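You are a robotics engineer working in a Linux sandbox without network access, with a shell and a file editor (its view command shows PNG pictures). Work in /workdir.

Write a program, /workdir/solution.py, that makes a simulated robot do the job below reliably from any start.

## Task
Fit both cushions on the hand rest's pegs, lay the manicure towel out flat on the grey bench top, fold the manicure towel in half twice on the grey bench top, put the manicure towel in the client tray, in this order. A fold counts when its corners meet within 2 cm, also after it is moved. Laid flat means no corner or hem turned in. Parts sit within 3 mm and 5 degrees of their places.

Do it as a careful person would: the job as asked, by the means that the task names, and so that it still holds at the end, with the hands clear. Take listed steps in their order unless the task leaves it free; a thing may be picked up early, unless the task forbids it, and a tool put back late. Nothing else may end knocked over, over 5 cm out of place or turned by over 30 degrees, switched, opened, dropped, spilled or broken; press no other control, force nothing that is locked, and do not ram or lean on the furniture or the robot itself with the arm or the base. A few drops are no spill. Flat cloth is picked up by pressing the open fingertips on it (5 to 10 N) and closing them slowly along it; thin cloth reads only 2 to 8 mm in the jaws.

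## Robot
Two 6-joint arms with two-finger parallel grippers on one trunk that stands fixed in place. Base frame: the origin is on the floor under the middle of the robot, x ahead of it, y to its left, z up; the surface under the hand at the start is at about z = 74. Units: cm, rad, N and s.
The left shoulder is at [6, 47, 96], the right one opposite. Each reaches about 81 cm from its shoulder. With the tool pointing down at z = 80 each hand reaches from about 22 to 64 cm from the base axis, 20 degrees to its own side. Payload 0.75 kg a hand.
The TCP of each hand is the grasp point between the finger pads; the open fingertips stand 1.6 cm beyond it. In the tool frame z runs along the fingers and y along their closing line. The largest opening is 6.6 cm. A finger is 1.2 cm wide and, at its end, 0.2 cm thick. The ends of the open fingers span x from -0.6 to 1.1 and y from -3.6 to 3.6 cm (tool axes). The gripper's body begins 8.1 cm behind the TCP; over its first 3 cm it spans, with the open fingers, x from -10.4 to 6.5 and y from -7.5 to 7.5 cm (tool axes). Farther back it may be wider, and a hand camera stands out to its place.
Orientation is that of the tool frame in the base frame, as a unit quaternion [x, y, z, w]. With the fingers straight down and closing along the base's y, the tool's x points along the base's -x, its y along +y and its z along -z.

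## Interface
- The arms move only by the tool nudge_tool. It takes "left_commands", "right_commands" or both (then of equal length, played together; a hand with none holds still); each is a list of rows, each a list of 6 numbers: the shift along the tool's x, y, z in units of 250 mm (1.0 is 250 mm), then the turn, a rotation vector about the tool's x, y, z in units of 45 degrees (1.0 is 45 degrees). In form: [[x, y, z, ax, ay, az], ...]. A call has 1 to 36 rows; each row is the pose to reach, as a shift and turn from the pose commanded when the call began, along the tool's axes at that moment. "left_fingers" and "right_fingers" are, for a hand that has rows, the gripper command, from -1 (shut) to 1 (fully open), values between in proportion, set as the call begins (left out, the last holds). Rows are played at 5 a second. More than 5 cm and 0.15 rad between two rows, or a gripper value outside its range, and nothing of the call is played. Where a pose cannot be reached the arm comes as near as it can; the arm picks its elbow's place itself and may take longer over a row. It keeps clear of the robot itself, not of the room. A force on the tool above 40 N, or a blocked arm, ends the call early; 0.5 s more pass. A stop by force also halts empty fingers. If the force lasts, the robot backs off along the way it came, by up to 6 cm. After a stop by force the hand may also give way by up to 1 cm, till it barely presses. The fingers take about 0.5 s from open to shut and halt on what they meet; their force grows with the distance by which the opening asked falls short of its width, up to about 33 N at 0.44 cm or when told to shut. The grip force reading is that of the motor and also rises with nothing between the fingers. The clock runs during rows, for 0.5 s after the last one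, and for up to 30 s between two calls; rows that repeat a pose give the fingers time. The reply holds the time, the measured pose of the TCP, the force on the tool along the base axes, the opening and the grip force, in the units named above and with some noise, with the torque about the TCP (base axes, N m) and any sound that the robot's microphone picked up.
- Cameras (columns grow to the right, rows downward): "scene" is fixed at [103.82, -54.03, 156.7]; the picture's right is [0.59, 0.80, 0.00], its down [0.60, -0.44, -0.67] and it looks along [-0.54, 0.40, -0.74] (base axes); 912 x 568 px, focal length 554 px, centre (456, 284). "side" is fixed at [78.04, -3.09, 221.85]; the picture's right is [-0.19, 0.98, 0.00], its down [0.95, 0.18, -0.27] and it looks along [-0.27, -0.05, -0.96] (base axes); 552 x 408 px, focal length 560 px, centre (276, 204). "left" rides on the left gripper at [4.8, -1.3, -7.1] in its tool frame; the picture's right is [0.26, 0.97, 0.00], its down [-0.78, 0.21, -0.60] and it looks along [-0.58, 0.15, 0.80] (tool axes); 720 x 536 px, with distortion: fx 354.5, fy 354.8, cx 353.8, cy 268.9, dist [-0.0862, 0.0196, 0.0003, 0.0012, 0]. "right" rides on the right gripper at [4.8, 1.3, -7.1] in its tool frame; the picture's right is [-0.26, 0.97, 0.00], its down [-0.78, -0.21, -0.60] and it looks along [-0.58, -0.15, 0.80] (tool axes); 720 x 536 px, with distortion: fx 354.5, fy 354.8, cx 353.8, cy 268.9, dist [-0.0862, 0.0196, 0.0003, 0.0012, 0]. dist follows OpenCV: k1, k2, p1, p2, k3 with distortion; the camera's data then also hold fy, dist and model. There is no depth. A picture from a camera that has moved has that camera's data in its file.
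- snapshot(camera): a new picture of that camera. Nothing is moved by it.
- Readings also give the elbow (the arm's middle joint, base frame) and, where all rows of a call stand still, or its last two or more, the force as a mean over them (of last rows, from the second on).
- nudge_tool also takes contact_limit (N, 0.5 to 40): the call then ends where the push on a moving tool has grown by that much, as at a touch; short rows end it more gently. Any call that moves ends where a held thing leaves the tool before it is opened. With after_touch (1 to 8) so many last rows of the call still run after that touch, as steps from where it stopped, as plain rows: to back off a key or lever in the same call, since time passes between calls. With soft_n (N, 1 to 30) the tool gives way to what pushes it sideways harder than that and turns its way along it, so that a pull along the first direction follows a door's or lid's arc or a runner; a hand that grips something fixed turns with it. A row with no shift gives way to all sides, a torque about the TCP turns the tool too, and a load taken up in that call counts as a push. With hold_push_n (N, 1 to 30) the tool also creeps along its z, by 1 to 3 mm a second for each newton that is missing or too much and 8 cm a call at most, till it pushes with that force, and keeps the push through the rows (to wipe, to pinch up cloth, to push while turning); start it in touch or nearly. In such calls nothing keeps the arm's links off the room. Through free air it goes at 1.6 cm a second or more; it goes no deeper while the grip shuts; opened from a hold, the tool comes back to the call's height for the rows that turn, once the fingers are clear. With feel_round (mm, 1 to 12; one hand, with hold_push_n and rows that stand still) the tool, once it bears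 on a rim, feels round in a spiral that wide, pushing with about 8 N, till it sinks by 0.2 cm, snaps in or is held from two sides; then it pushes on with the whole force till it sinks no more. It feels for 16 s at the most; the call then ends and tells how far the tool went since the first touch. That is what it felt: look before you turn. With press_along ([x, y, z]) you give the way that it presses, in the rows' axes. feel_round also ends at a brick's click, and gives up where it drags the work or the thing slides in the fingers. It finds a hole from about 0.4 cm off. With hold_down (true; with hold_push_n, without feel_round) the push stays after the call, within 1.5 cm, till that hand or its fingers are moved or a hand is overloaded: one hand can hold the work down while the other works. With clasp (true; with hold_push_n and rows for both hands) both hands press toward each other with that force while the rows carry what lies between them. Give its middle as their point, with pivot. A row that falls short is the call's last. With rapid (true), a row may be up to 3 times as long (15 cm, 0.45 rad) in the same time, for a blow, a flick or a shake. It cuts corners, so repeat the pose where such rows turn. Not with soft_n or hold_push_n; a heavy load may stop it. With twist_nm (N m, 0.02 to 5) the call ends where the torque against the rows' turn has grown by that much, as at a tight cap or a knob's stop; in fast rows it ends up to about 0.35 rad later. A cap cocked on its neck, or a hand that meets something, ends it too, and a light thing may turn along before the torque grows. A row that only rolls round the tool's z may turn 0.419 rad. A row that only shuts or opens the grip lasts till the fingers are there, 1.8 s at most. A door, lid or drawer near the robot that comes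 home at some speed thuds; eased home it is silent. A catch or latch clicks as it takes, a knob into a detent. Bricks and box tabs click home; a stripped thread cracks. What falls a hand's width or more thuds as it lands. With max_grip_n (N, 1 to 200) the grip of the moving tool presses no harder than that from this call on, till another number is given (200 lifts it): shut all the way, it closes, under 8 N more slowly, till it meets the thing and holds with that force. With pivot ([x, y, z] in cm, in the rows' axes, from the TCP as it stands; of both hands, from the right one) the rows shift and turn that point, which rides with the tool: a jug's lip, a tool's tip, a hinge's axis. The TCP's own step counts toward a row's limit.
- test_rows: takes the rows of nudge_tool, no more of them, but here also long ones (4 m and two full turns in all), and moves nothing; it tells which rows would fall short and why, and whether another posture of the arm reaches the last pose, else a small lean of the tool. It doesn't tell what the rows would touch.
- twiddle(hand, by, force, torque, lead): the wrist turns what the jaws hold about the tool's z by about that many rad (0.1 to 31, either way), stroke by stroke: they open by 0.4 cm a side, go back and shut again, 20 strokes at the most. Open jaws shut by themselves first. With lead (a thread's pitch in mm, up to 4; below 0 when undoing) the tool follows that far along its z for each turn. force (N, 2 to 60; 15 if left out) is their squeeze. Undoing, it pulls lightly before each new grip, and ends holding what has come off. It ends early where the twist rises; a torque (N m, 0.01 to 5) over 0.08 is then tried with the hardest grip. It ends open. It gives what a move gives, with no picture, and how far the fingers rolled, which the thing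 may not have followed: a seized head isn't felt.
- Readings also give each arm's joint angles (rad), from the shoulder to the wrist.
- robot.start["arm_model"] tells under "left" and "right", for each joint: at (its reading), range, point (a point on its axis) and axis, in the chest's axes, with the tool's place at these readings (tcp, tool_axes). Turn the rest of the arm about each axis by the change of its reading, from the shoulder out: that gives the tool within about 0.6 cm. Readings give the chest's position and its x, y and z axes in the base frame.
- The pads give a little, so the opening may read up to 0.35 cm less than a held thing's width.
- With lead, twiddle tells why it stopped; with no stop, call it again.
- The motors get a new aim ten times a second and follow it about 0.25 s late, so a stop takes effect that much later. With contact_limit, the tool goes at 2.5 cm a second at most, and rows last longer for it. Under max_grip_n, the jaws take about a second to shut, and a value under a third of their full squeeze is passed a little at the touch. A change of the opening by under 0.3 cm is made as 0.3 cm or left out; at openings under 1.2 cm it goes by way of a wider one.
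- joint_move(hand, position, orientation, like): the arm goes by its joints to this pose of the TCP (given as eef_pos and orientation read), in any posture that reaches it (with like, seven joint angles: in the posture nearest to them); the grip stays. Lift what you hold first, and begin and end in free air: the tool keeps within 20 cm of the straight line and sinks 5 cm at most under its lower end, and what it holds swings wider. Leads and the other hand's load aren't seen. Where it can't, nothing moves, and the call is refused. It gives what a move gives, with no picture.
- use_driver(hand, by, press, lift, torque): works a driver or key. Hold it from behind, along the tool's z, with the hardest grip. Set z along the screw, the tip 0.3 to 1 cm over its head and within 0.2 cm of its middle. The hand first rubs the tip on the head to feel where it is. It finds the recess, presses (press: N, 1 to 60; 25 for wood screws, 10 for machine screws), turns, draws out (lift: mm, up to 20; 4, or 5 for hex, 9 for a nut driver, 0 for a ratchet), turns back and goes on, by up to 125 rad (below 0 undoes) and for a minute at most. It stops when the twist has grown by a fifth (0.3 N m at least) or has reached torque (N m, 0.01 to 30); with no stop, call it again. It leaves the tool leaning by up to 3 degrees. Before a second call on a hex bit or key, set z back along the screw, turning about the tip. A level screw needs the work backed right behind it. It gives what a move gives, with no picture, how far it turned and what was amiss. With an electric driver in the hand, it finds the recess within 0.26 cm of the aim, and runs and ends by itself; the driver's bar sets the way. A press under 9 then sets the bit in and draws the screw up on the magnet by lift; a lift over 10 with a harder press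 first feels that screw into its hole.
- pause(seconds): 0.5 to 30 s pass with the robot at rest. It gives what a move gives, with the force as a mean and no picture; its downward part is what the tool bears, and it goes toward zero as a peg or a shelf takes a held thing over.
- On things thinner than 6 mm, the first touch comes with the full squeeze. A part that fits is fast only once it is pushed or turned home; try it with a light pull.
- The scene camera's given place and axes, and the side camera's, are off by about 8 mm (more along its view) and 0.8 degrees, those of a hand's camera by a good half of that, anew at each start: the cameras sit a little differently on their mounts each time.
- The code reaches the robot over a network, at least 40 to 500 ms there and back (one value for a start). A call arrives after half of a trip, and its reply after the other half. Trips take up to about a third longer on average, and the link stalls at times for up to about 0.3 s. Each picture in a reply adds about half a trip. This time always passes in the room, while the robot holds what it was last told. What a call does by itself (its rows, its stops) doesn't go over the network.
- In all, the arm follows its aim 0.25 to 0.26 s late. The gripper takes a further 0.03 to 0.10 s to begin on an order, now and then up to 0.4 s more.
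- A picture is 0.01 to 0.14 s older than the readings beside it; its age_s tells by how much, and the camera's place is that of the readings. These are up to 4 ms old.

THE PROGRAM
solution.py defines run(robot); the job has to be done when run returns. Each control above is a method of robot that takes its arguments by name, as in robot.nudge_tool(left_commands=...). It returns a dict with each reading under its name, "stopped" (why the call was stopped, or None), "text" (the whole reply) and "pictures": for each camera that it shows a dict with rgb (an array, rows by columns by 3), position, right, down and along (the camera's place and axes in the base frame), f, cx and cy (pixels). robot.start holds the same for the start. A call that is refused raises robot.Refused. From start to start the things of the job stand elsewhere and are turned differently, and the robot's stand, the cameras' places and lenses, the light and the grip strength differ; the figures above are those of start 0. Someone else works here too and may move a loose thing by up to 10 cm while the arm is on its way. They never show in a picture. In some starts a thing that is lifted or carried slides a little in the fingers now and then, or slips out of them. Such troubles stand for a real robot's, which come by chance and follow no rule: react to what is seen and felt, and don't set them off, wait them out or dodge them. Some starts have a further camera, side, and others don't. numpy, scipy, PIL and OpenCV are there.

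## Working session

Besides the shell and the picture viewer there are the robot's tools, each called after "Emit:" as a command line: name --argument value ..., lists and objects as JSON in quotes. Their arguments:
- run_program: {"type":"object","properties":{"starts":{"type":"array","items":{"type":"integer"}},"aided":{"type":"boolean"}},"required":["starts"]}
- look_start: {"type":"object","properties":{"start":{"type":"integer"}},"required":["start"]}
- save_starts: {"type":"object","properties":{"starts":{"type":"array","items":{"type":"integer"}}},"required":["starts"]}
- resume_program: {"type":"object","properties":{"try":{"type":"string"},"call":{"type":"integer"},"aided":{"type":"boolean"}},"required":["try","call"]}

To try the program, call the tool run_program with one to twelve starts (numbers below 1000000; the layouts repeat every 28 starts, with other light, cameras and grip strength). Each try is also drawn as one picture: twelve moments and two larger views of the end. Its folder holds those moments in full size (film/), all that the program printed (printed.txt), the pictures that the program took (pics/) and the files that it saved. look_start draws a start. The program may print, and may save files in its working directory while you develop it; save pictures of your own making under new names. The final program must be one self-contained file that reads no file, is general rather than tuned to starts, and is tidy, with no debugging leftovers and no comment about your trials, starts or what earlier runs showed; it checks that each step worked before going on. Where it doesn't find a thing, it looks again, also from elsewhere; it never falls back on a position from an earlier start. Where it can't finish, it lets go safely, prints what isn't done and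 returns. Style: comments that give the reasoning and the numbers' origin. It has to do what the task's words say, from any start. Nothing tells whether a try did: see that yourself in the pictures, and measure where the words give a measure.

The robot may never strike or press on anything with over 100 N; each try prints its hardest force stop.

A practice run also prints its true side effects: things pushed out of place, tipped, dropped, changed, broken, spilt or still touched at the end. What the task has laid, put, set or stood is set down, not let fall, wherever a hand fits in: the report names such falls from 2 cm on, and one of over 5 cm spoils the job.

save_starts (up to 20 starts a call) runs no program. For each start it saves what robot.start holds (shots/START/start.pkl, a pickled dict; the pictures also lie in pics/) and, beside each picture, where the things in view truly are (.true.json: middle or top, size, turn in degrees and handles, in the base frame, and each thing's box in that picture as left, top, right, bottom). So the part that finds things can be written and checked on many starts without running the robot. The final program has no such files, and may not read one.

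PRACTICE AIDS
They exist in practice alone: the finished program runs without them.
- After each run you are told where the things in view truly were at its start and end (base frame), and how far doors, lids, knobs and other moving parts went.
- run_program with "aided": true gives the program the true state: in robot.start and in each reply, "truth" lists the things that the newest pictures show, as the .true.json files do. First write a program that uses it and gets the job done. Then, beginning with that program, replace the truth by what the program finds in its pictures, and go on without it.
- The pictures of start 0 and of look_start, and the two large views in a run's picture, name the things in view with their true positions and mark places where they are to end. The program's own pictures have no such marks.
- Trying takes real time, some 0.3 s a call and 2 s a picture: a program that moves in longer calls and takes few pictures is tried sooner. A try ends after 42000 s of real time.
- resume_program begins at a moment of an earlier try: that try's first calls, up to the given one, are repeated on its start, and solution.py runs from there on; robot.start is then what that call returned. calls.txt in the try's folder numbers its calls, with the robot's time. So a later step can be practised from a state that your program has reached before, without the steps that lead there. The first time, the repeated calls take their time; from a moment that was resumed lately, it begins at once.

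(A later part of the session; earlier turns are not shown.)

```bash
cd /workdir; cat src/75_room.py src/80_cloth.py
```

```text
# ---------------------------------------------------------------- the tray and the free space

def rectangle(half, count):
    """Points along the four sides of a rectangle, short of its corners, and their outward normals."""
    normals = np.array([[1.0, 0], [0, 1], [-1, 0], [0, -1]])[:, None]
    along = np.linspace(-0.8, 0.8, count)[:, None] * normals[..., ::-1]
    return (normals + along) * half, normals + 0 * along


def placed(place, points):
    """Points of a thing's own plan, put where it stands."""
    return points @ about_z(place[2])[:2, :2].T + place[:2]


def unplaced(place, points):
    return (points - place[:2]) @ about_z(place[2])[:2, :2]


def light_at(view, points, height):
    """The log brightness at places over the bench; nan where they are hidden or out of view."""
    heights = np.full(points.shape[:-1] + (1,), BENCH_Z + height)
    pixels, seen = view.pixels(np.concatenate([points, heights], -1))
    light = sample(view.brightness, pixels)
    return np.where(seen & (light > DARK), np.log(light + 1), np.nan)


def spot_tray(view):
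    """The place where a rectangle of the tray's size is brighter inside on all sides, or None."""
    low, high = SEARCH_AREA[0] - 20, SEARCH_AREA[1] + 20
    xs, ys = np.arange(low[0], high[0], 0.5), np.arange(low[1], high[1], 0.5)
    light = light_at(view, grid(xs, ys).reshape(len(xs), len(ys), 2), TRAY_RIM / 2)
    middles = grid(*[np.arange(a, b) for a, b in zip(*SEARCH_AREA)])
    rim, outward = rectangle(TRAY_HALF, 7)
    best = (0.3, None)  # the tray's inside is some 40 % brighter than the bench
    for yaw in np.radians(np.arange(0, 180, 6)):
        cells = [2 * (middles[:, None, None] + placed([0, 0, yaw], rim + by * outward) - low) + 0.5
                 for by in (-2.2, 1.5)]
        inside, outside = (light[tuple(np.moveaxis(c.astype(int), -1, 0))] for c in cells)
        sides = np.nan_to_num(np.clip(inside - outside, -0.4, 0.4)).mean(-1)
        scores = sides.mean(-1) + sides.min(-1)
        if scores.max() > best[0]:
            best = (scores.max(), np.r_[middles[scores.argmax()], yaw])
    return best[1]


def measure_tray(view, place):
    """The tray's place by its rim, seen from over it; None if the rim is not near `place`."""
    rim, outward = (a.reshape(-1, 2) for a in rectangle(TRAY_HALF, 25))
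    values = {"tray": np.array(place)}
    for reach in (3.0, 1.2, 0.8):
        steps = np.arange(-reach, reach, 0.1)
        points = placed(values["tray"], rim[:, None] + steps[:, None] * outward[:, None])
        light = light_at(view, points, TRAY_RIM)
        fall = np.nan_to_num(light[:, :-4] - light[:, 4:])
        edge = points[np.arange(len(rim)), fall.argmax(1) + 2][fall.max(1) > 0.15]
        if len(edge) < 35:
            return None

        def misfit(values, scale):
            return box_distance(unplaced(values["tray"], edge), TRAY_HALF)
        robust_fit([(["tray"], misfit)], values, {"tray": (place, PLACE_PRIOR)}, (reach / 2, 0.2))
    log("tray", values["tray"], len(edge), np.percentile(np.abs(misfit(values, 1)), [50, 75]))  # DEBUG
    return values["tray"] if np.median(np.abs(misfit(values, 1))) < 0.4 else None


def find_tray(rig, expected=None):
    """Spot the tray, unless its place is roughly known, and measure it from the right hand."""
    for place in chain([expected], map(spot_tray, views_from_anywhere(rig))):
        if place is None:
            continue
        middle = at_height(place, 0)
        heading = bearing(rig, "right", middle)
        rig.rise(["right"], 14)
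        poses = (rig.gaze("right", middle + np.r_[ahead * direction(heading), 0], heading, lean, 40)
                 for ahead, lean in ((8, -0.25), (8, -0.1), (4, 0.05), (0, 0.2)))
        pose = max(poses, key=lambda pose: min(rig.arms["right"].ease(pose), 0.5) - (pose.p[0] < 22))
        rig.travel({"right": pose}, grips={"right": MAX_OPENING})
        close = rig.look("right")
        for guess in (spot_tray(close), place):
            measured = None if guess is None else measure_tray(close, guess)
            if measured is not None:
                return measured
    raise Failed("the tray is not to be seen")


def find_bench_edge(rig):
    """x of the bench's near edge: where the floor, or the robot, gives way to plain grey."""
    xs, ys = np.arange(8, 50, 0.25), np.arange(-30, 31, 2)
    for view in views_from_anywhere(rig):
        pixels, seen = view.pixels(grid(xs, ys, [BENCH_Z]))
        red, blue, light = (sample(a, pixels) for a in (view.red, view.blue, view.brightness))
        grey = seen & (np.abs(red) < 0.06) & (np.abs(blue) < 0.09) & (light > DARK)
        grey &= light > 0.65 * np.median(light[grey]) if grey.any() else False
        grey, seen = (a.reshape(len(xs), len(ys)) for a in (grey, seen))
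        step = np.where(grey, 1, -1.0 * seen).mean(1)
        rise = np.correlate(step, np.repeat([-1, 1], 12) / 24, "valid")
        if rise.max() > 0.35:
            return xs[rise.argmax() + 12]
    raise Failed("the bench's edge is not to be seen")


class Room:
    """Where on the bench the towel is worked on, and where the tray is and belongs."""

    def __init__(self, rig):
        self.edge = find_bench_edge(rig)
        rest_x, rest_y = placed(rig.values["rest"], grid([-1, 1], [-1, 1]) * REST_HALF).min(0)
        # The spread towel lies lengthwise near the edge, 1.5 cm short of the rest.  Nearer to
        # the robot than x = 22 the hands cannot work.
        self.sheet = np.array([max(self.edge + 2, 22), min(rest_y - TOWEL_LONG / 2 - 1.5, -5)])
        # For the second fold a gripper has to fit in before the strip, and both hands have to
        # reach its middle with nearly upright fingers, which they do only round y = -4.
        near = max(self.edge + 1, 29)
        passes_rest = near + TOWEL_SHORT / 2 + 1 < rest_x
        self.strip = np.array([near, -4 if passes_rest else self.sheet[1]])
        # The towel is trailed along the lane between the edge and the rest.
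        self.lane = max((self.edge + rest_x) / 2, self.edge + 6, 26)
        # The tray stands clear of the towel, turned the way that the folded towel arrives.
        self.tray_aside = np.array([near + 18, self.sheet[1] - 41, np.radians(-30)])
        self.tray_home = self.tray = None


def tray_change(tray, goal):
    return np.r_[goal[:2] - tray[:2], wrap(goal[2] - tray[2], np.pi)]


def locate_tray(rig, room, expected=None):
    """Measure the tray.  Where somebody else has shifted it, its home shifts with it."""
    tray = find_tray(rig, expected)
    if room.tray_home is None:
        room.tray_home = tray
    elif room.tray is not None and norm(tray[:2] - room.tray[:2]) > 2:
        room.tray_home = room.tray_home + tray_change(room.tray, tray)
    room.tray = tray


def twist_in_jaws(change, yaw, point):
    """The torque about a point of the tray that sliding it takes, per unit of friction."""
    floor = grid(np.linspace(-0.85, 0.85, 7), np.linspace(-0.8, 0.8, 5)) * TRAY_HALF
    slip = unit(change[:2] @ about_z(yaw)[:2, :2] + change[2] * floor[:, ::-1] * [-1, 1])
    lever = floor - point
    return abs((lever[:, 0] * slip[:, 1] - lever[:, 1] * slip[:, 0]).mean())


def tray_route(rig, tray, goal, cloth):
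    """The right hand's poses that slide the tray to a goal, holding it by a wall.

    The jaws pass on little torque, so the grip is chosen where a plain pull does most of the
    turning.  It keeps off `cloth`, the outline of a towel in the tray's own plan.
    """
    arm, options = rig.arms["right"], []
    change = tray_change(tray, goal)
    places = tray + np.linspace(0, 1, 9)[:, None] * change
    for rim, outward in zip(*(a.reshape(-1, 2) for a in rectangle(TRAY_HALF, 5))):
        twist = np.mean([twist_in_jaws(change, place[2], rim) for place in places[::4]])
        ahead = placed([0, 0, places[4, 2]], rim) @ unit(change[:2])
        gap = norm(cloth - (rim - 1.5 * outward)).min(initial=2.0)
        for turn in (-np.pi / 2, np.pi / 2):
            grip = tip_pose(np.r_[rim - 0.3 * outward, TRAY_FLOOR + 0.7],
                            tool_axes(angle_of(outward) + turn))
            route = [flat_pose(place) @ grip for place in places]
            rolls = [arm.joints(pose)[5] for pose in route]
            ease = min(min(arm.ease(pose), arm.ease(pose.shifted(6 * UP)), (pose.p[0] - 24) / 4)
                       for pose in route)
            score = min(ease, 0.5) - 0.08 * twist + 0.01 * ahead + gap - 0.03 * np.abs(rolls).max()
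            options.append((score - 9 * (ease < 0 or np.abs(np.diff(rolls)).max() > 1), route))
            options[-1] += (rim, twist)  # DEBUG
    score, route = max(options, key=lambda option: option[0])[:2]
    log("  route", score, max(options, key=lambda option: option[0])[2:], change)  # DEBUG
    if score < -5:
        raise Failed("the tray is out of reach")
    return route


def slide_tray(rig, room, goal, cloth):
    """Take the tray by a wall and slide it over the bench, unless it is no longer there."""
    route = tray_route(rig, room.tray, goal, cloth)
    rig.rise(["right"], 10)
    rig.travel({"right": route[0].shifted(6 * UP)}, grips={"right": 2.8}, max_grip_n=33)
    rig.settle("right", route[0].shifted(2 * UP), 0.25)
    spotted = spot_tray(rig.look("scene"))
    log("  spotted", spotted)  # DEBUG
    if spotted is not None and 3.5 < norm(spotted[:2] - room.tray[:2]) < 12:
        locate_tray(rig, room, spotted)
        return
    rig.move("right", route[0], speed=1.0)
    rig.grip("right", 0)
    log("  wall", rig.arms["right"].opening)  # DEBUG
    if rig.arms["right"].opening > 0.05:
        room.tray = None
        rig.move("right", *route[1:], speed=1.5)
        log("  slid", rig.pose("right").p - route[-1].p, np.degrees(rotvec(rig.pose("right").R @ route[-1].R.T)), rig.arms["right"].opening)  # DEBUG
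    rig.grip("right", 2.6)
    locate_tray(rig, room, goal if room.tray is None else None)


def move_tray(rig, room, goal, within, cloth=np.zeros((0, 2))):
    """Slide the tray until it is within some cm and 10 degrees of what `goal()` gives."""
    locate_tray(rig, room, room.tray)
    for _ in range(6):
        off = tray_change(room.tray, goal())
        if norm(off[:2]) < within and abs(off[2]) < np.radians(10):
            return
        slide_tray(rig, room, goal(), cloth)
    raise Failed("the tray does not slide to where it should")


# ---------------------------------------------------------------- handling cloth

PRESS = 8.0             # N on the open fingertips; the task gives 5 to 10
CLOTH_IN_JAWS = 0.08    # shut on nothing the jaws read about 0, on a pinch of one layer 0.15 to 0.25


def reach_pose(rig, hand, point, wanted=None, at=TIP):
    """The tool's point `at` put at a place, as near to the wanted turn as the arm holds with ease.

    Where the arm needs more reach, the tool leans away from its shoulder.
    """
    arm, outward = rig.arms[hand], bearing(rig, hand, point)
    wanted = tool_axes(outward) if wanted is None else wanted
    turns = [about_z(outward) @ about_y(-tilt) @ about_z(-outward) @ wanted
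             for tilt in np.radians(np.arange(0, 90, 3))]
    poses = [Pose(point - axes @ at, axes) for axes in turns]
    return next((pose for pose in poses if arm.ease(pose) > 0.6), max(poses, key=arm.ease))


def level_pose(rig, hand, xy, heading, opening, period=np.pi, stiffness=1.2):
    """Fingertips on the bench with the closing line level, turned as near as may be to a heading.

    With a period of pi the opposite heading does as well.
    """
    arm, outward = rig.arms[hand], bearing(rig, hand, xy)
    best = (-np.inf, None)
    for turn in wrap(heading - outward + np.radians(np.arange(0, 360, 5))):
        off = abs(wrap(outward + turn - heading, period))
        for lean in np.radians(np.arange(-20, 56, 5)):
            score = -stiffness * off - abs(lean) - 0.1 * abs(turn)
            if score < best[0]:
                continue
            pose = tip_pose(at_height(xy, 0), tool_axes(outward + turn, lean))
            ease = min(arm.ease(pose), arm.ease(pose.shifted(4 * UP)))
            score -= 2 * max(0.6 - ease, 0) + 9 * (ease < 0)
            if score > best[0]:
                score -= 1.5 * max(0.7 - clearance(pose, opening, [rest_obstacle(rig)]), 0)
                best = max(best, (score, pose), key=lambda option: option[0])
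    if arm.ease(best[1]) < 0 or clearance(best[1], opening, [rest_obstacle(rig)]) < -0.5:
        raise Failed("the towel is out of reach")
    return best[1]


def bear(rig, hand, point, roll=0.0, force=PRESS, rows=2):
    """Push the fingertips down at a point and roll them about it; the roll and height reached."""
    axes, out = rig.pose(hand).R, unit(point - rig.arms[hand].shoulder)
    # The arm is softest about its shoulder: pushed that way round, the fingers do not slide.
    way = unit(np.cross(np.cross(UP, out), out))
    shift = (point - rig.tips(hand)) * [1, 1, 0]
    turn = roll * unit(np.cross(axes[:, 1], UP))
    row = np.r_[shift @ axes / 25, turn @ axes / (np.pi / 4)].tolist()
    rig.send({hand + "_commands": [row] * rows}, None,
             {"hold_push_n": force, "press_along": (way @ axes).tolist(), "pivot": TIP.tolist()})
    return np.arcsin(rig.pose(hand).R[2, 1]), rig.tips(hand)[2]


def press(rig, hand, pose, within=0.12):
    """Come down on the cloth where a pose puts the open fingertips, and bear on both alike.

    Rocked to either side, the hand rises by the side's fingertip; the two heights tell the
    roll at which both touch.
    """
    point = pose.apply(TIP)
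    rig.settle(hand, pose.shifted(1.6 * UP), within)
    rig.move(hand, pose.shifted(0.4 * UP), speed=0.4)
    roll, _ = bear(rig, hand, point, rows=6)
    first_roll, first_height = bear(rig, hand, point, 0.035 - roll)
    roll, height = bear(rig, hand, point, -0.04 - first_roll)
    level = (first_roll + roll) / 2 + (height - first_height) / (rig.arms[hand].opening + 0.7)
    level = np.clip(level, -0.04, 0.035)
    for _ in range(4):
        if abs(level - roll) < within / 24:
            break
        roll, _ = bear(rig, hand, point, level - roll)
    log("  press", hand, rig.tips(hand) - point, "level %.1f roll %.1f" % tuple(np.degrees([level, roll])), "head %.0f lean %.0f" % (np.degrees(angle_of(pose.R[:, 1])) - 90, np.degrees(np.arccos(-pose.R[2, 2]))))  # DEBUG


def relieve(rig, hand):
    """Take back the push on the bench."""
    bear(rig, hand, rig.tips(hand), force=1, rows=7)


def shut(rig, hands):
    """Close slowly along the cloth, which rises between the fingers, then squeeze."""
    rig.hold(hands, 5, {hand: 0 for hand in hands}, max_grip_n=12)
    rig.hold(hands, 1, {hand: 0 for hand in hands}, max_grip_n=33)
    log("  shut", hands, [rig.arms[hand].opening for hand in hands])  # DEBUG


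def holds(rig, hands):
    return all(rig.arms[hand].opening > CLOTH_IN_JAWS for hand in hands)


def check_hold(rig, hands):
    if not holds(rig, hands):
        raise Failed("the towel has slipped out of the fingers")


def pinch(rig, hand, xy, heading, opening, **options):
    """Pinch the cloth at a place, in a ridge along a heading; whether the jaws hold it."""
    pose = level_pose(rig, hand, xy, heading, opening, **options)
    rig.rise([hand], 10)
    rig.travel({hand: pose.shifted(10 * UP)}, grips={hand: opening}, max_grip_n=33)
    press(rig, hand, pose, within=0.3)
    shut(rig, [hand])
    relieve(rig, hand)
    return holds(rig, [hand])


def unpinch(rig, hands, opening, stroke=0.0):
    """Undo pinches the way they were made: the fingers open on the bench and spread the ridge.

    Meanwhile they may stroke toward the robot, still pressing.
    """
    for hand in hands:
        bear(rig, hand, rig.tips(hand), force=5, rows=6)
    shifts = np.outer(np.minimum(np.arange(1, 8) / 6, 1), [-stroke, 0, 0])
    rig.send({hand + "_commands": np.c_[shifts @ rig.pose(hand).R / 25, 0 * shifts].tolist()
              for hand in hands}, {hand: opening for hand in hands}, {})
    rig.follow({hand: [rig.pose(hand).shifted(4 * UP)] for hand in hands}, speed=1.0)


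def release(rig, hands):
    """Open only a little, since the fingers would take the cloth along, and draw them out."""
    rig.hold(hands, 3, {hand: 2.5 for hand in hands})
    rig.follow({hand: [rig.pose(hand).shifted(-4 * rig.pose(hand).R[:, 2])] for hand in hands}, speed=1.5)


def carry(rig, stations, speed):
    """Both hands in step through stations, each a pose for either hand."""
    rig.follow({hand: [station[hand] for station in stations] for hand in HANDS}, speed=speed)


def span(rig):
    return norm(rig.tips("left") - rig.tips("right"))


def stretch(rig):
    """Draw the right hand away from the left one until the cloth between them pulls back."""
    for _ in range(4):
        before, way = span(rig), unit(rig.tips("right") - rig.tips("left"))
        rig.hold(["right"], 6, hold_push_n=2, press_along=(way @ rig.pose("right").R).tolist())
        log("  stretch %.1f -> %.1f" % (before, span(rig)), rig.arms["right"].force, [rig.arms[h].opening for h in HANDS])  # DEBUG
        check_hold(rig, HANDS)
        if span(rig) < before + 1.2:    # through free air it creeps by 2 cm or more
            break


def shake(rig):
    """Two quick swings, which throw open what has only caught on other cloth."""
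    rig.play({hand: [rig.pose(hand).shifted([swing, 0, 0]) for swing in [3, 3, -3, -3] * 2 + [0] * 3]
              for hand in HANDS}, rapid=True)


def lay(rig, station, length, ramp, speed=2.5, over=1.0, end=0.6):
    """Lay down cloth that hangs by `length` from both hands, hem first.

    station(distance, height) gives the hands' poses that far before their end.  The hem
    touches during a shallow ramp and is drawn along, so that it cannot turn under.  Then the
    hands come down as fast as they advance, and the cloth unrolls without sliding.
    """
    knee = length - 2.5
    carry(rig, [station(knee + ramp, length + 5)], 2)
    rig.hold(HANDS, 3)
    check_hold(rig, HANDS)
    carry(rig, [station(knee + ramp, length + over)], 1)
    tw(rig, "  lay start")  # DEBUG
    carry(rig, [station(knee + ramp / 2, (length + over + knee) / 2), station(knee, knee),
                station((knee + 1) / 2, (knee + 1.5) / 2), station(1, 1.5)], speed)
    carry(rig, [station(0, end)], 1)
    tw(rig, "  laid")  # DEBUG
    check_hold(rig, HANDS)


def part_hands(rig):
    """Up and apart, from where the hands stand back to back."""
    rig.follow({hand: [rig.pose(hand).shifted([0, 9 * side(hand), 9])] for hand in HANDS}, speed=2)


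def let_go(rig, room):
    """Set down whatever cloth is held, and clear the bench of both hands."""
    keeper = [hand for hand in HANDS if CLOTH_IN_JAWS < rig.arms[hand].opening < 2
              and rig.tips(hand)[2] > BENCH_Z + 3][:1]
    free = [hand for hand in HANDS if hand not in keeper]
    rig.hold(free, 3, {hand: max(rig.arms[hand].opening, 3.0) for hand in free})
    if span(rig) < 25:
        rig.rise(HANDS, 5)
        part_hands(rig)
    rig.park(free)
    for hand in keeper:
        spot = (room.lane + 2, room.strip[1])
        rig.rise([hand], 12)
        rig.travel({hand: reach_pose(rig, hand, at_height(spot, 12))})
        rig.move(hand, reach_pose(rig, hand, at_height(spot, 1.5)), speed=1.5)
        release(rig, [hand])
        rig.park([hand])
```

```bash
cd /workdir; cat src/82_sight.py src/85_spread.py
```

```text
# ---------------------------------------------------------------- seeing the towel

Patch = namedtuple("Patch", "place half flaw")  # a rectangle of cloth and how far its edge strays
FREE_RAY = unit(np.array([0, -0.42, 1]))    # the middle of the band that the fingers leave free


def view_pose(rig, hand, xy, heading, distance, lean=0.0):
    """The tool pose that shows a place on the bench clear of the fingers."""
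    at = rig.arms[hand].mount.apply(distance * FREE_RAY)
    return reach_pose(rig, hand, at_height(xy, 0), tool_axes(heading, lean), at)


def look_down(rig, spots, distance):
    """Each hand's view of its spot, given as place and heading."""
    rig.rise(list(spots), 11)
    rig.travel({hand: view_pose(rig, hand, *spot, distance) for hand, spot in spots.items()},
               grips={hand: MAX_OPENING for hand in spots})
    return {hand: rig.look(hand) for hand in spots}


def towel_edge(view, height=0.2):
    """The towel's outline in a view as places on the bench, but for where something hides it."""
    tint = cv2.GaussianBlur(view.rgb @ np.float32(TINTS["towel"]), (0, 0), 0.7)
    rest = cv2.dilate(view.mask("brass") * (view.blue < -0.45) | view.mask("cushion"), np.ones((9, 9)))
    edge = [np.zeros((0, 2))]
    for contour in view.contours("towel"):
        points, outward = snap_to_edge(contour, tint)
        # A contact shadow is dark only for some pixels, a finger for many.
        true = np.max([sample(view.brightness, points + k * outward) for k in (5, 12)], 0) > DARK
        true &= sample(view.fingers | rest, points + 3 * outward) == 0
        true &= ((contour > 4) & (contour < view.size - 5)).all(1)
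        if true.sum() > 20:
            edge.append(view.on_plane(points[true], height))
    edge = np.concatenate(edge)
    return edge[((edge > SEARCH_AREA[0] - 5) & (edge < SEARCH_AREA[1] + 5)).all(1)]


def towel_spots(view, margin):
    """Places on a 1 cm grid that are covered by the towel, up to `margin` inside its outline."""
    xs, ys = (np.arange(low, high) for low, high in zip(*SEARCH_AREA))
    pixels, seen = view.pixels(grid(xs, ys, [BENCH_Z + 1]))
    covered = seen & (sample(view.mask("towel"), pixels) > 0)
    depth = distance_transform_edt(covered.reshape(len(xs), len(ys))).ravel()
    return grid(xs, ys)[depth >= np.clip(depth.max(), 2, margin)]


def find_tip(points, near, outward, within):
    """The outline's farthest point in a direction near a place, and the way that it points."""
    points = points[norm(points - near) < within]
    if len(points) < 20:
        raise Failed("the towel's tip is not where it should be")
    tip = points[np.argmax(points @ direction(outward))]
    flanks = points[np.abs(norm(points - tip) - 3.5) < 1.0] - tip
    if len(flanks) < 2:
        return tip, outward
    turns = wrap(np.arctan2(-flanks[:, 1], -flanks[:, 0]) - outward)
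    return tip, outward + (turns.min() + turns.max()) / 2


def fit_patch(points, place, half, spread=1.0, scales=(4, 2, 0.7, 0.25)):
    """The rectangle that an outline follows, from a guess of its place and half sizes."""
    points = points[box_distance(unplaced(place, points), half) < 10]
    if len(points) < 100:
        raise Failed("the towel is not where it was laid")
    values = {"place": np.array(place, float), "half": np.array(half, float)}

    def misfit(values, scale):
        return box_distance(unplaced(values["place"], points), values["half"])
    robust_fit([(["place", "half"], misfit)], values,
               {"place": (values["place"], PLACE_PRIOR), "half": (values["half"], spread)}, scales)
    # Ten edge points are under 1 cm of outline; fewer may be specks.
    flaw = np.sort(np.abs(misfit(values, 1)))[-10]
    log("  patch", values["place"][:2], "%.1f" % np.degrees(values["place"][2]), 2 * values["half"], len(points), np.percentile(misfit(values, 1), [0.5, 5, 50, 95, 99.5]), "flaw %.2f" % flaw)  # DEBUG
    return Patch(values["place"], values["half"], flaw)


def survey_patch(rig, place, half, distance, height):
    """A rectangle of cloth seen from over both of its ends, and each hand's part of its outline."""
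    spots = {hand: (placed(place, np.array([0, side(hand) * (half[1] - 2)])),
                    place[2] - side(hand) * np.pi / 2) for hand in HANDS}
    edges = {hand: towel_edge(view, height) for hand, view in look_down(rig, spots, distance).items()}
    # Seen at a slant from the other end, raised edges would be misplaced.
    edges = {hand: edge[side(hand) * unplaced(place, edge)[:, 1] > -4] for hand, edge in edges.items()}
    return fit_patch(np.concatenate(list(edges.values())), place, half), edges


def hem_contrast(view, start, end):
    """How clearly a thin line shows on the towel along the middle third between two places.

    The line is the side of a hem that lies on other cloth.
    """
    light = np.log(view.rgb.mean(-1) + 6)
    cloth = cv2.morphologyEx(view.mask("towel"), cv2.MORPH_CLOSE, np.ones((5, 5), np.uint8))
    along, across = np.linspace(0.33, 0.68, 72), np.arange(-2.5, 2.5, 0.06)
    normal = unit(end - start)[::-1] * [1, -1]
    best = 0.0
    for skew in np.arange(-1.5, 1.6, 0.1):
        offsets = across + skew * np.linspace(-1, 1, len(along))[:, None]
        points = (start + along[:, None] * (end - start))[:, None] + offsets[..., None] * normal
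        pixels = view.pixels(np.dstack([points, np.full(offsets.shape, BENCH_Z + 0.3)]))[0]
        strips = sample(light, pixels).reshape(6, -1, len(across)).mean(1)
        lines = gaussian_filter1d(strips, 7, axis=1) - gaussian_filter1d(strips, 1, axis=1)
        on_cloth = sample(cloth, pixels).reshape(6, -1, len(across)).all(1)
        lines *= gaussian_filter1d(on_cloth * 1.0, 7, axis=1) > 0.98
        best = max(best, np.abs(np.median(lines, 0))[12:-12].max())
    return best


# ---------------------------------------------------------------- spreading the towel
#
# Trailed from any point, the towel ends in a corner; trailed from that one, in the opposite
# corner.  Held by these two it hangs in two flaps, whose tips are the other corners.  One
# hand changes over to such a tip, and the towel hangs open from a long edge.  Corners that
# were pinched like that come down twisted, but those that hung free lie flat; so the towel is
# laid with these toward the robot, taken up neatly along their hem, and laid once more.

DIAGONAL = np.hypot(TOWEL_LONG, TOWEL_SHORT)
CORNER_PINCHES = ((3.5, 5.0), (3.0, 4.2), (4.0, 5.5))   # how far inside a tip, and the opening
SHEET_HALF = np.array([TOWEL_SHORT, TOWEL_LONG]) / 2
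EDGE_OPENING = 5.2      # for a pinch at an edge of the spread towel
LIP = 1.4               # the cloth left outside a pinch along the hem, for a fingertip to stand on


def pinch_heap(rig, hand):
    """Pinch the towel, however it lies, on the side that is nearest to a hand's shoulder."""
    def nearest(view):
        spots = towel_spots(view, 4.0)
        return min(spots, key=lambda spot: norm(spot - rig.arms[hand].shoulder[:2]), default=None)
    for _ in range(4):
        spot = next((s for s in map(nearest, views_from_anywhere(rig)) if s is not None), None)
        if spot is None:
            raise Failed("the towel is not to be seen")
        # With the fingers leaning by 30 degrees an arm reaches 68 cm.
        if hand == "left" and norm(spot - rig.arms[hand].shoulder[:2]) > 66:
            return False
        heading = bearing(rig, hand, spot)
        rig.park([other(hand)])
        spot = nearest(look_down(rig, {hand: (spot + 2 * direction(heading), heading)}, 32)[hand])
        log("heap", hand, spot)  # DEBUG
        if spot is not None and pinch(rig, hand, spot, heading, 5.5, stiffness=0.3):
            return True
        rig.park([hand])
    raise Failed("the fingers do not get hold of the towel")


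def take_heap(rig, room):
    """The towel in the left hand; if that cannot reach it, the right one draws it over first."""
    for _ in range(3):
        if pinch_heap(rig, "left"):
            return
        pinch_heap(rig, "right")
        rig.rise(["right"], 12, speed=1.5)
        rig.travel({"right": reach_pose(rig, "right", at_height((room.lane, 2), 12))}, speed=2.5)
        rig.move("right", reach_pose(rig, "right", at_height((room.lane, 4), 1.5)), speed=1.5)
        release(rig, ["right"])
        rig.park(["right"])
        tw(rig, "fetched")  # DEBUG
    raise Failed("the towel stays out of the left hand's reach")


def pinch_tip(rig, hand, tip, outward):
    """Look closely at the tip near a place and pinch it."""
    for depth, opening in CORNER_PINCHES:
        view = look_down(rig, {hand: (tip - 4 * direction(outward), bearing(rig, hand, tip))}, 25)[hand]
        tip, outward = find_tip(towel_edge(view), tip, outward, 9)
        log(" tip", hand, tip, "%.0f" % np.degrees(outward))  # DEBUG
        if pinch(rig, hand, tip - depth * direction(outward), outward, opening):
            return
    raise Failed("the fingers do not get hold of the towel's tip")


def trail(rig, room):
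    """Let the towel hang from the left hand and draw it out along the lane; its far tip."""
    rig.rise(["left"], 14, speed=2)
    rig.rise(["right"], 14)
    start, end = at_height((room.lane, -12), DIAGONAL), at_height((room.lane, 40), 1.2)
    rig.travel({"left": reach_pose(rig, "left", start),
                "right": view_pose(rig, "right", (room.lane, 3), np.pi / 2, 62, lean=0.55)},
               grips={"right": MAX_OPENING})
    rig.hold(["left"], 5)
    tw(rig, "hang")  # DEBUG
    check_hold(rig, ["left"])
    rig.move("left", *[reach_pose(rig, "left", point) for point in np.linspace(start, end, 8)[1:]],
             speed=2.5)
    check_hold(rig, ["left"])
    edge = towel_edge(rig.look("right"))
    tw(rig, "trailed")  # DEBUG
    if len(edge) < 20:
        raise Failed("the trailed towel is not to be seen")
    return edge[norm(edge - end[:2]).argmax()]


def take_diagonal(rig, room):
    """Get two opposite corners into the hands, with the tray set aside on the way."""
    take_heap(rig, room)
    for count in range(7):
        tip = trail(rig, room)
        if count == 0:
            move_tray(rig, room, lambda: room.tray_aside, 2.0)
            tw(rig, "tray aside")  # DEBUG
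        toward = tip - rig.tips("left")[:2]
        log("trail", count, tip, "%.1f" % norm(toward))  # DEBUG
        # From 3.5 cm inside a corner the opposite one is 45 cm away and the next farthest 38,
        # but the bend round the fingers may take up 8 cm.  The second tip is mostly a corner.
        if count > 0 and norm(toward) > (40.5 if count == 1 else 35):
            pinch_tip(rig, "right", tip, angle_of(toward))
            return
        release(rig, ["left"])
        pinch_tip(rig, "left", tip, angle_of(toward))
    raise Failed("the towel does not trail from a corner")


def shake_out(rig, end, way, length, slack, short=0.0):
    """Lift the towel by the two held corners, shake it and lay it down, going `way` along x.

    It is shaken `slack` cm less than taut; the hands stop `short` before and over their end.
    """
    def station(distance, height, width):
        middle = at_height(end - [way * max(distance, short), 0], max(height, short))
        return {hand: reach_pose(rig, hand, middle + [0, side(hand) * width / 2, 0],
                                 tool_axes(-side(hand) * np.pi / 4, 0.1)) for hand in HANDS}
    before = 14 + 6 * way    # some 8 cm out from the nearer end of the lay
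    rig.rise(HANDS, 15, speed=2)
    rig.travel(station(before, 36, span(rig) - 1), speed=2)
    stretch(rig)
    width = span(rig) - 0.7
    carry(rig, [station(before, 36, width - slack)], 2)
    tw(rig, "  up")  # DEBUG
    shake(rig)
    lay(rig, lambda distance, height: station(distance, height, width), length, ramp=7, speed=3.2)


def find_flaps(rig, view):
    """The tips of the flaps that a view shows, by the hand that each is nearer to.

    A flap of the towel folded on its diagonal reaches 22.7 cm out, 8.5 cm from the middle;
    pleats along the diagonal can take a third of that.
    """
    middle = (rig.tips("left") + rig.tips("right"))[:2] / 2
    points, tips = towel_edge(view) - middle, {}
    for hand in HANDS:
        half = points[(side(hand) * points[:, 1] > 2) & (norm(points) < 32)]
        tip = half[half[:, 0].argmax()] if len(half) else np.zeros(2)
        log("  flap", view.camera, hand, tip)  # DEBUG
        if 12 < tip[0] < 27 and 3.5 < abs(tip[1]) < 14:
            tips[hand] = middle + tip
    return tips


def upper_flap(rig, view, tips):
    """The hand on the side of the flap that lies on top: its long hem shows on the other one."""
    scores = {}
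    for hand in HANDS:
        corner = rig.tips(other(hand))[:2] - [0, 2.5 * side(hand)]
        facing = unit(corner - tips[hand])[::-1] * [-1, 1] * side(hand)
        # A hem that faces away from the camera does not show even if it is on top.
        scores[hand] = (hem_contrast(view, tips[hand], corner)
                        - 0.015 * np.clip(3 * unit(view.pose.p[:2] - tips[hand]) @ facing, 0, 1))
        log("  hem", hand, "%.3f %.3f" % (hem_contrast(view, tips[hand], corner), unit(view.pose.p[:2] - tips[hand]) @ facing))  # DEBUG
    return max(scores, key=scores.get)


def take_long_edge(rig, room):
    """From two opposite corners in the hands to the two ends of a long edge."""
    end = np.array([max(room.edge + 1.5, 25), room.sheet[1]])
    for slack in (0, 12):
        shake_out(rig, end, -1, 21.5, slack)
        views = {camera: rig.look(camera) for camera in rig.fixed_cameras}
        tips = {hand: tip for view in views.values() for hand, tip in find_flaps(rig, view).items()}
        if len(tips) == 2:
            break
    checkpoint(rig, "M", room=vars(room))  # DEBUG
    change_over(rig, room, end, views, tips)


def change_over(rig, room, end, views, tips):
    # Flaps that no fixed camera shows are left to the hand's own look.
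    expected = {hand: tips.get(hand, end + [20, 8 * side(hand)]) for hand in HANDS}
    hand = next(iter(tips)) if len(tips) == 1 else upper_flap(rig, views["scene"], expected)
    log("upper", hand)  # DEBUG
    tip = expected[hand]
    if hand == "left":  # its flap is hard to reach: draw it up to 5 cm short of the rest
        closer = np.array([max(room.edge, 25) - end[0], 8])
        carry(rig, [{h: rig.pose(h).shifted(np.r_[closer, 0.3]) for h in HANDS}], 1.5)
        tip = tip + closer
    release(rig, [hand])
    pinch_tip(rig, hand, tip, side(hand) * 0.17)
    tw(rig, "adjacent")  # DEBUG


def corner_of(patch, x, y, inset=0.0):
    """A patch's corner by the signs of its x and y, or a point that far inside it."""
    return placed(patch.place, (patch.half - inset / np.sqrt(2)) * [x, y])


def survey_sheet(rig, place):
    """The towel as it lies, each hand's part of its outline, and whether it is flat."""
    sheet, edges = survey_patch(rig, place, SHEET_HALF, 30, 0.2)
    # A corner or hem that is turned in by 2 cm takes 1 cm or more from the outline.
    return sheet, edges, sheet.flaw < 1.0 and np.abs(sheet.half - SHEET_HALF).max() < 0.6


def near_end(place, edges):
    """The towel's place by its third next to the robot alone, and that part of the outlines."""
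    edges = {hand: edge[unplaced(place, edge)[:, 0] < -SHEET_HALF[0] / 3] for hand, edge in edges.items()}
    return fit_patch(np.concatenate(list(edges.values())), place, SHEET_HALF, spread=0.03), edges


def pinch_sheet(rig, sheet, edges, line):
    """Pinch both short edges `line` cm beyond their middles, each as its own hand has seen it."""
    pinches = {}
    for hand in HANDS:
        own = fit_patch(edges[hand], sheet.place, sheet.half, spread=0.03, scales=(0.7, 0.25))
        xy = placed(own.place, np.array([line, side(hand) * (own.half[1] - 2)]))
        pinches[hand] = level_pose(rig, hand, xy, sheet.place[2] - side(hand) * np.pi / 2, EDGE_OPENING,
                                   period=2 * np.pi, stiffness=5)
    rig.travel({hand: pose.shifted(6 * UP) for hand, pose in pinches.items()},
               grips={hand: EDGE_OPENING for hand in HANDS}, max_grip_n=33)
    for hand in HANDS:
        press(rig, hand, pinches[hand])
    shut(rig, HANDS)
    return pinches


def lay_away(rig, room):
    """From the ends of a long edge, lay the other one down near the robot; the towel's place."""
    hem = np.array([max(room.edge + 2.5, 27), room.sheet[1]])
    # Stopping short keeps the left gripper's body over the cushions.
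    shake_out(rig, hem + [25.5, 0], 1, 25.5, 0, short=5)
    release(rig, HANDS)
    return np.r_[hem + [SHEET_HALF[0], 0], 0]


def lay_sheet(rig, room, sheet, edges):
    """Take the towel up in a ridge along its near hem and lay it out flat; its place."""
    pinches = pinch_sheet(rig, sheet, edges, LIP + EDGE_OPENING / 2 - SHEET_HALF[0])
    tw(rig, "  pinched")  # DEBUG
    if not holds(rig, HANDS):
        unpinch(rig, HANDS, EDGE_OPENING)
        return sheet.place
    start = (rig.tips("left") + rig.tips("right"))[:2] / 2
    end = room.sheet + [LIP + 8, 0]
    width = norm(pinches["left"].apply(TIP) - pinches["right"].apply(TIP))

    def station(xy, height, tilt=0.0, yaw=0.0, pull=1.0):
        turn = about_z(yaw) @ about_y(tilt) @ about_z(-sheet.place[2])
        across = (width + pull) / 2 * direction(yaw + np.pi / 2)
        return {hand: reach_pose(rig, hand, at_height(xy + side(hand) * across, height), turn @ pose.R)
                for hand, pose in pinches.items()}
    carry(rig, [station(start, 4, yaw=sheet.place[2], pull=0), station(start + [7, 0], 28)], 2)
    tw(rig, "  up")  # DEBUG
    shake(rig)
    # The fingers land backing off by 1 cm and pointing toward the robot, so that the lip of
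    # cloth under them lands that way too.  Then they tip over onto it and stroke the ridge out.
    lay(rig, lambda distance, height: station(end + [distance - 1, 0], max(height, 2), 0.2 * (height < 9)),
        TOWEL_SHORT - LIP - EDGE_OPENING, ramp=5, speed=3.2)
    carry(rig, [station(end - [0.3, 0], 0.9, 0.2), station(end, 0.5, -0.08)], 0.7)
    tw(rig, "  down")  # DEBUG
    unpinch(rig, HANDS, 4.0, stroke=6.5)
    return np.r_[room.sheet + [SHEET_HALF[0], 0], 0]


def flatten(rig, room):
    """From the ends of a long edge in the hands to the flat towel's patch and outlines."""
    place = lay_away(rig, room)
    for _ in range(7):
        sheet, edges, flat = survey_sheet(rig, place)
        tw(rig, "sheet %s" % flat)  # DEBUG
        if flat:
            return sheet, edges
        sheet, edges = near_end(place, edges)
        checkpoint(rig, "rough%d" % _, room=vars(room), sheet=tuple(sheet), edges=edges)  # DEBUG
        if sheet.flaw > 7:
            raise Failed("the towel has not opened out")
        if sheet.flaw < 1.5:
            place = lay_sheet(rig, room, sheet, edges)
        else:
            for hand in HANDS:
                pinch_tip(rig, hand, corner_of(sheet, -1, side(hand)), side(hand) * 0.75 * np.pi)
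            place = lay_away(rig, room)
    raise Failed("a corner or hem stays turned in")


def spread(rig, room):
    """Lay the towel out flat; its patch and each hand's part of its outline."""
    take_diagonal(rig, room)
    checkpoint(rig, "diag", room=vars(room))  # DEBUG
    take_long_edge(rig, room)
    return flatten(rig, room)
```

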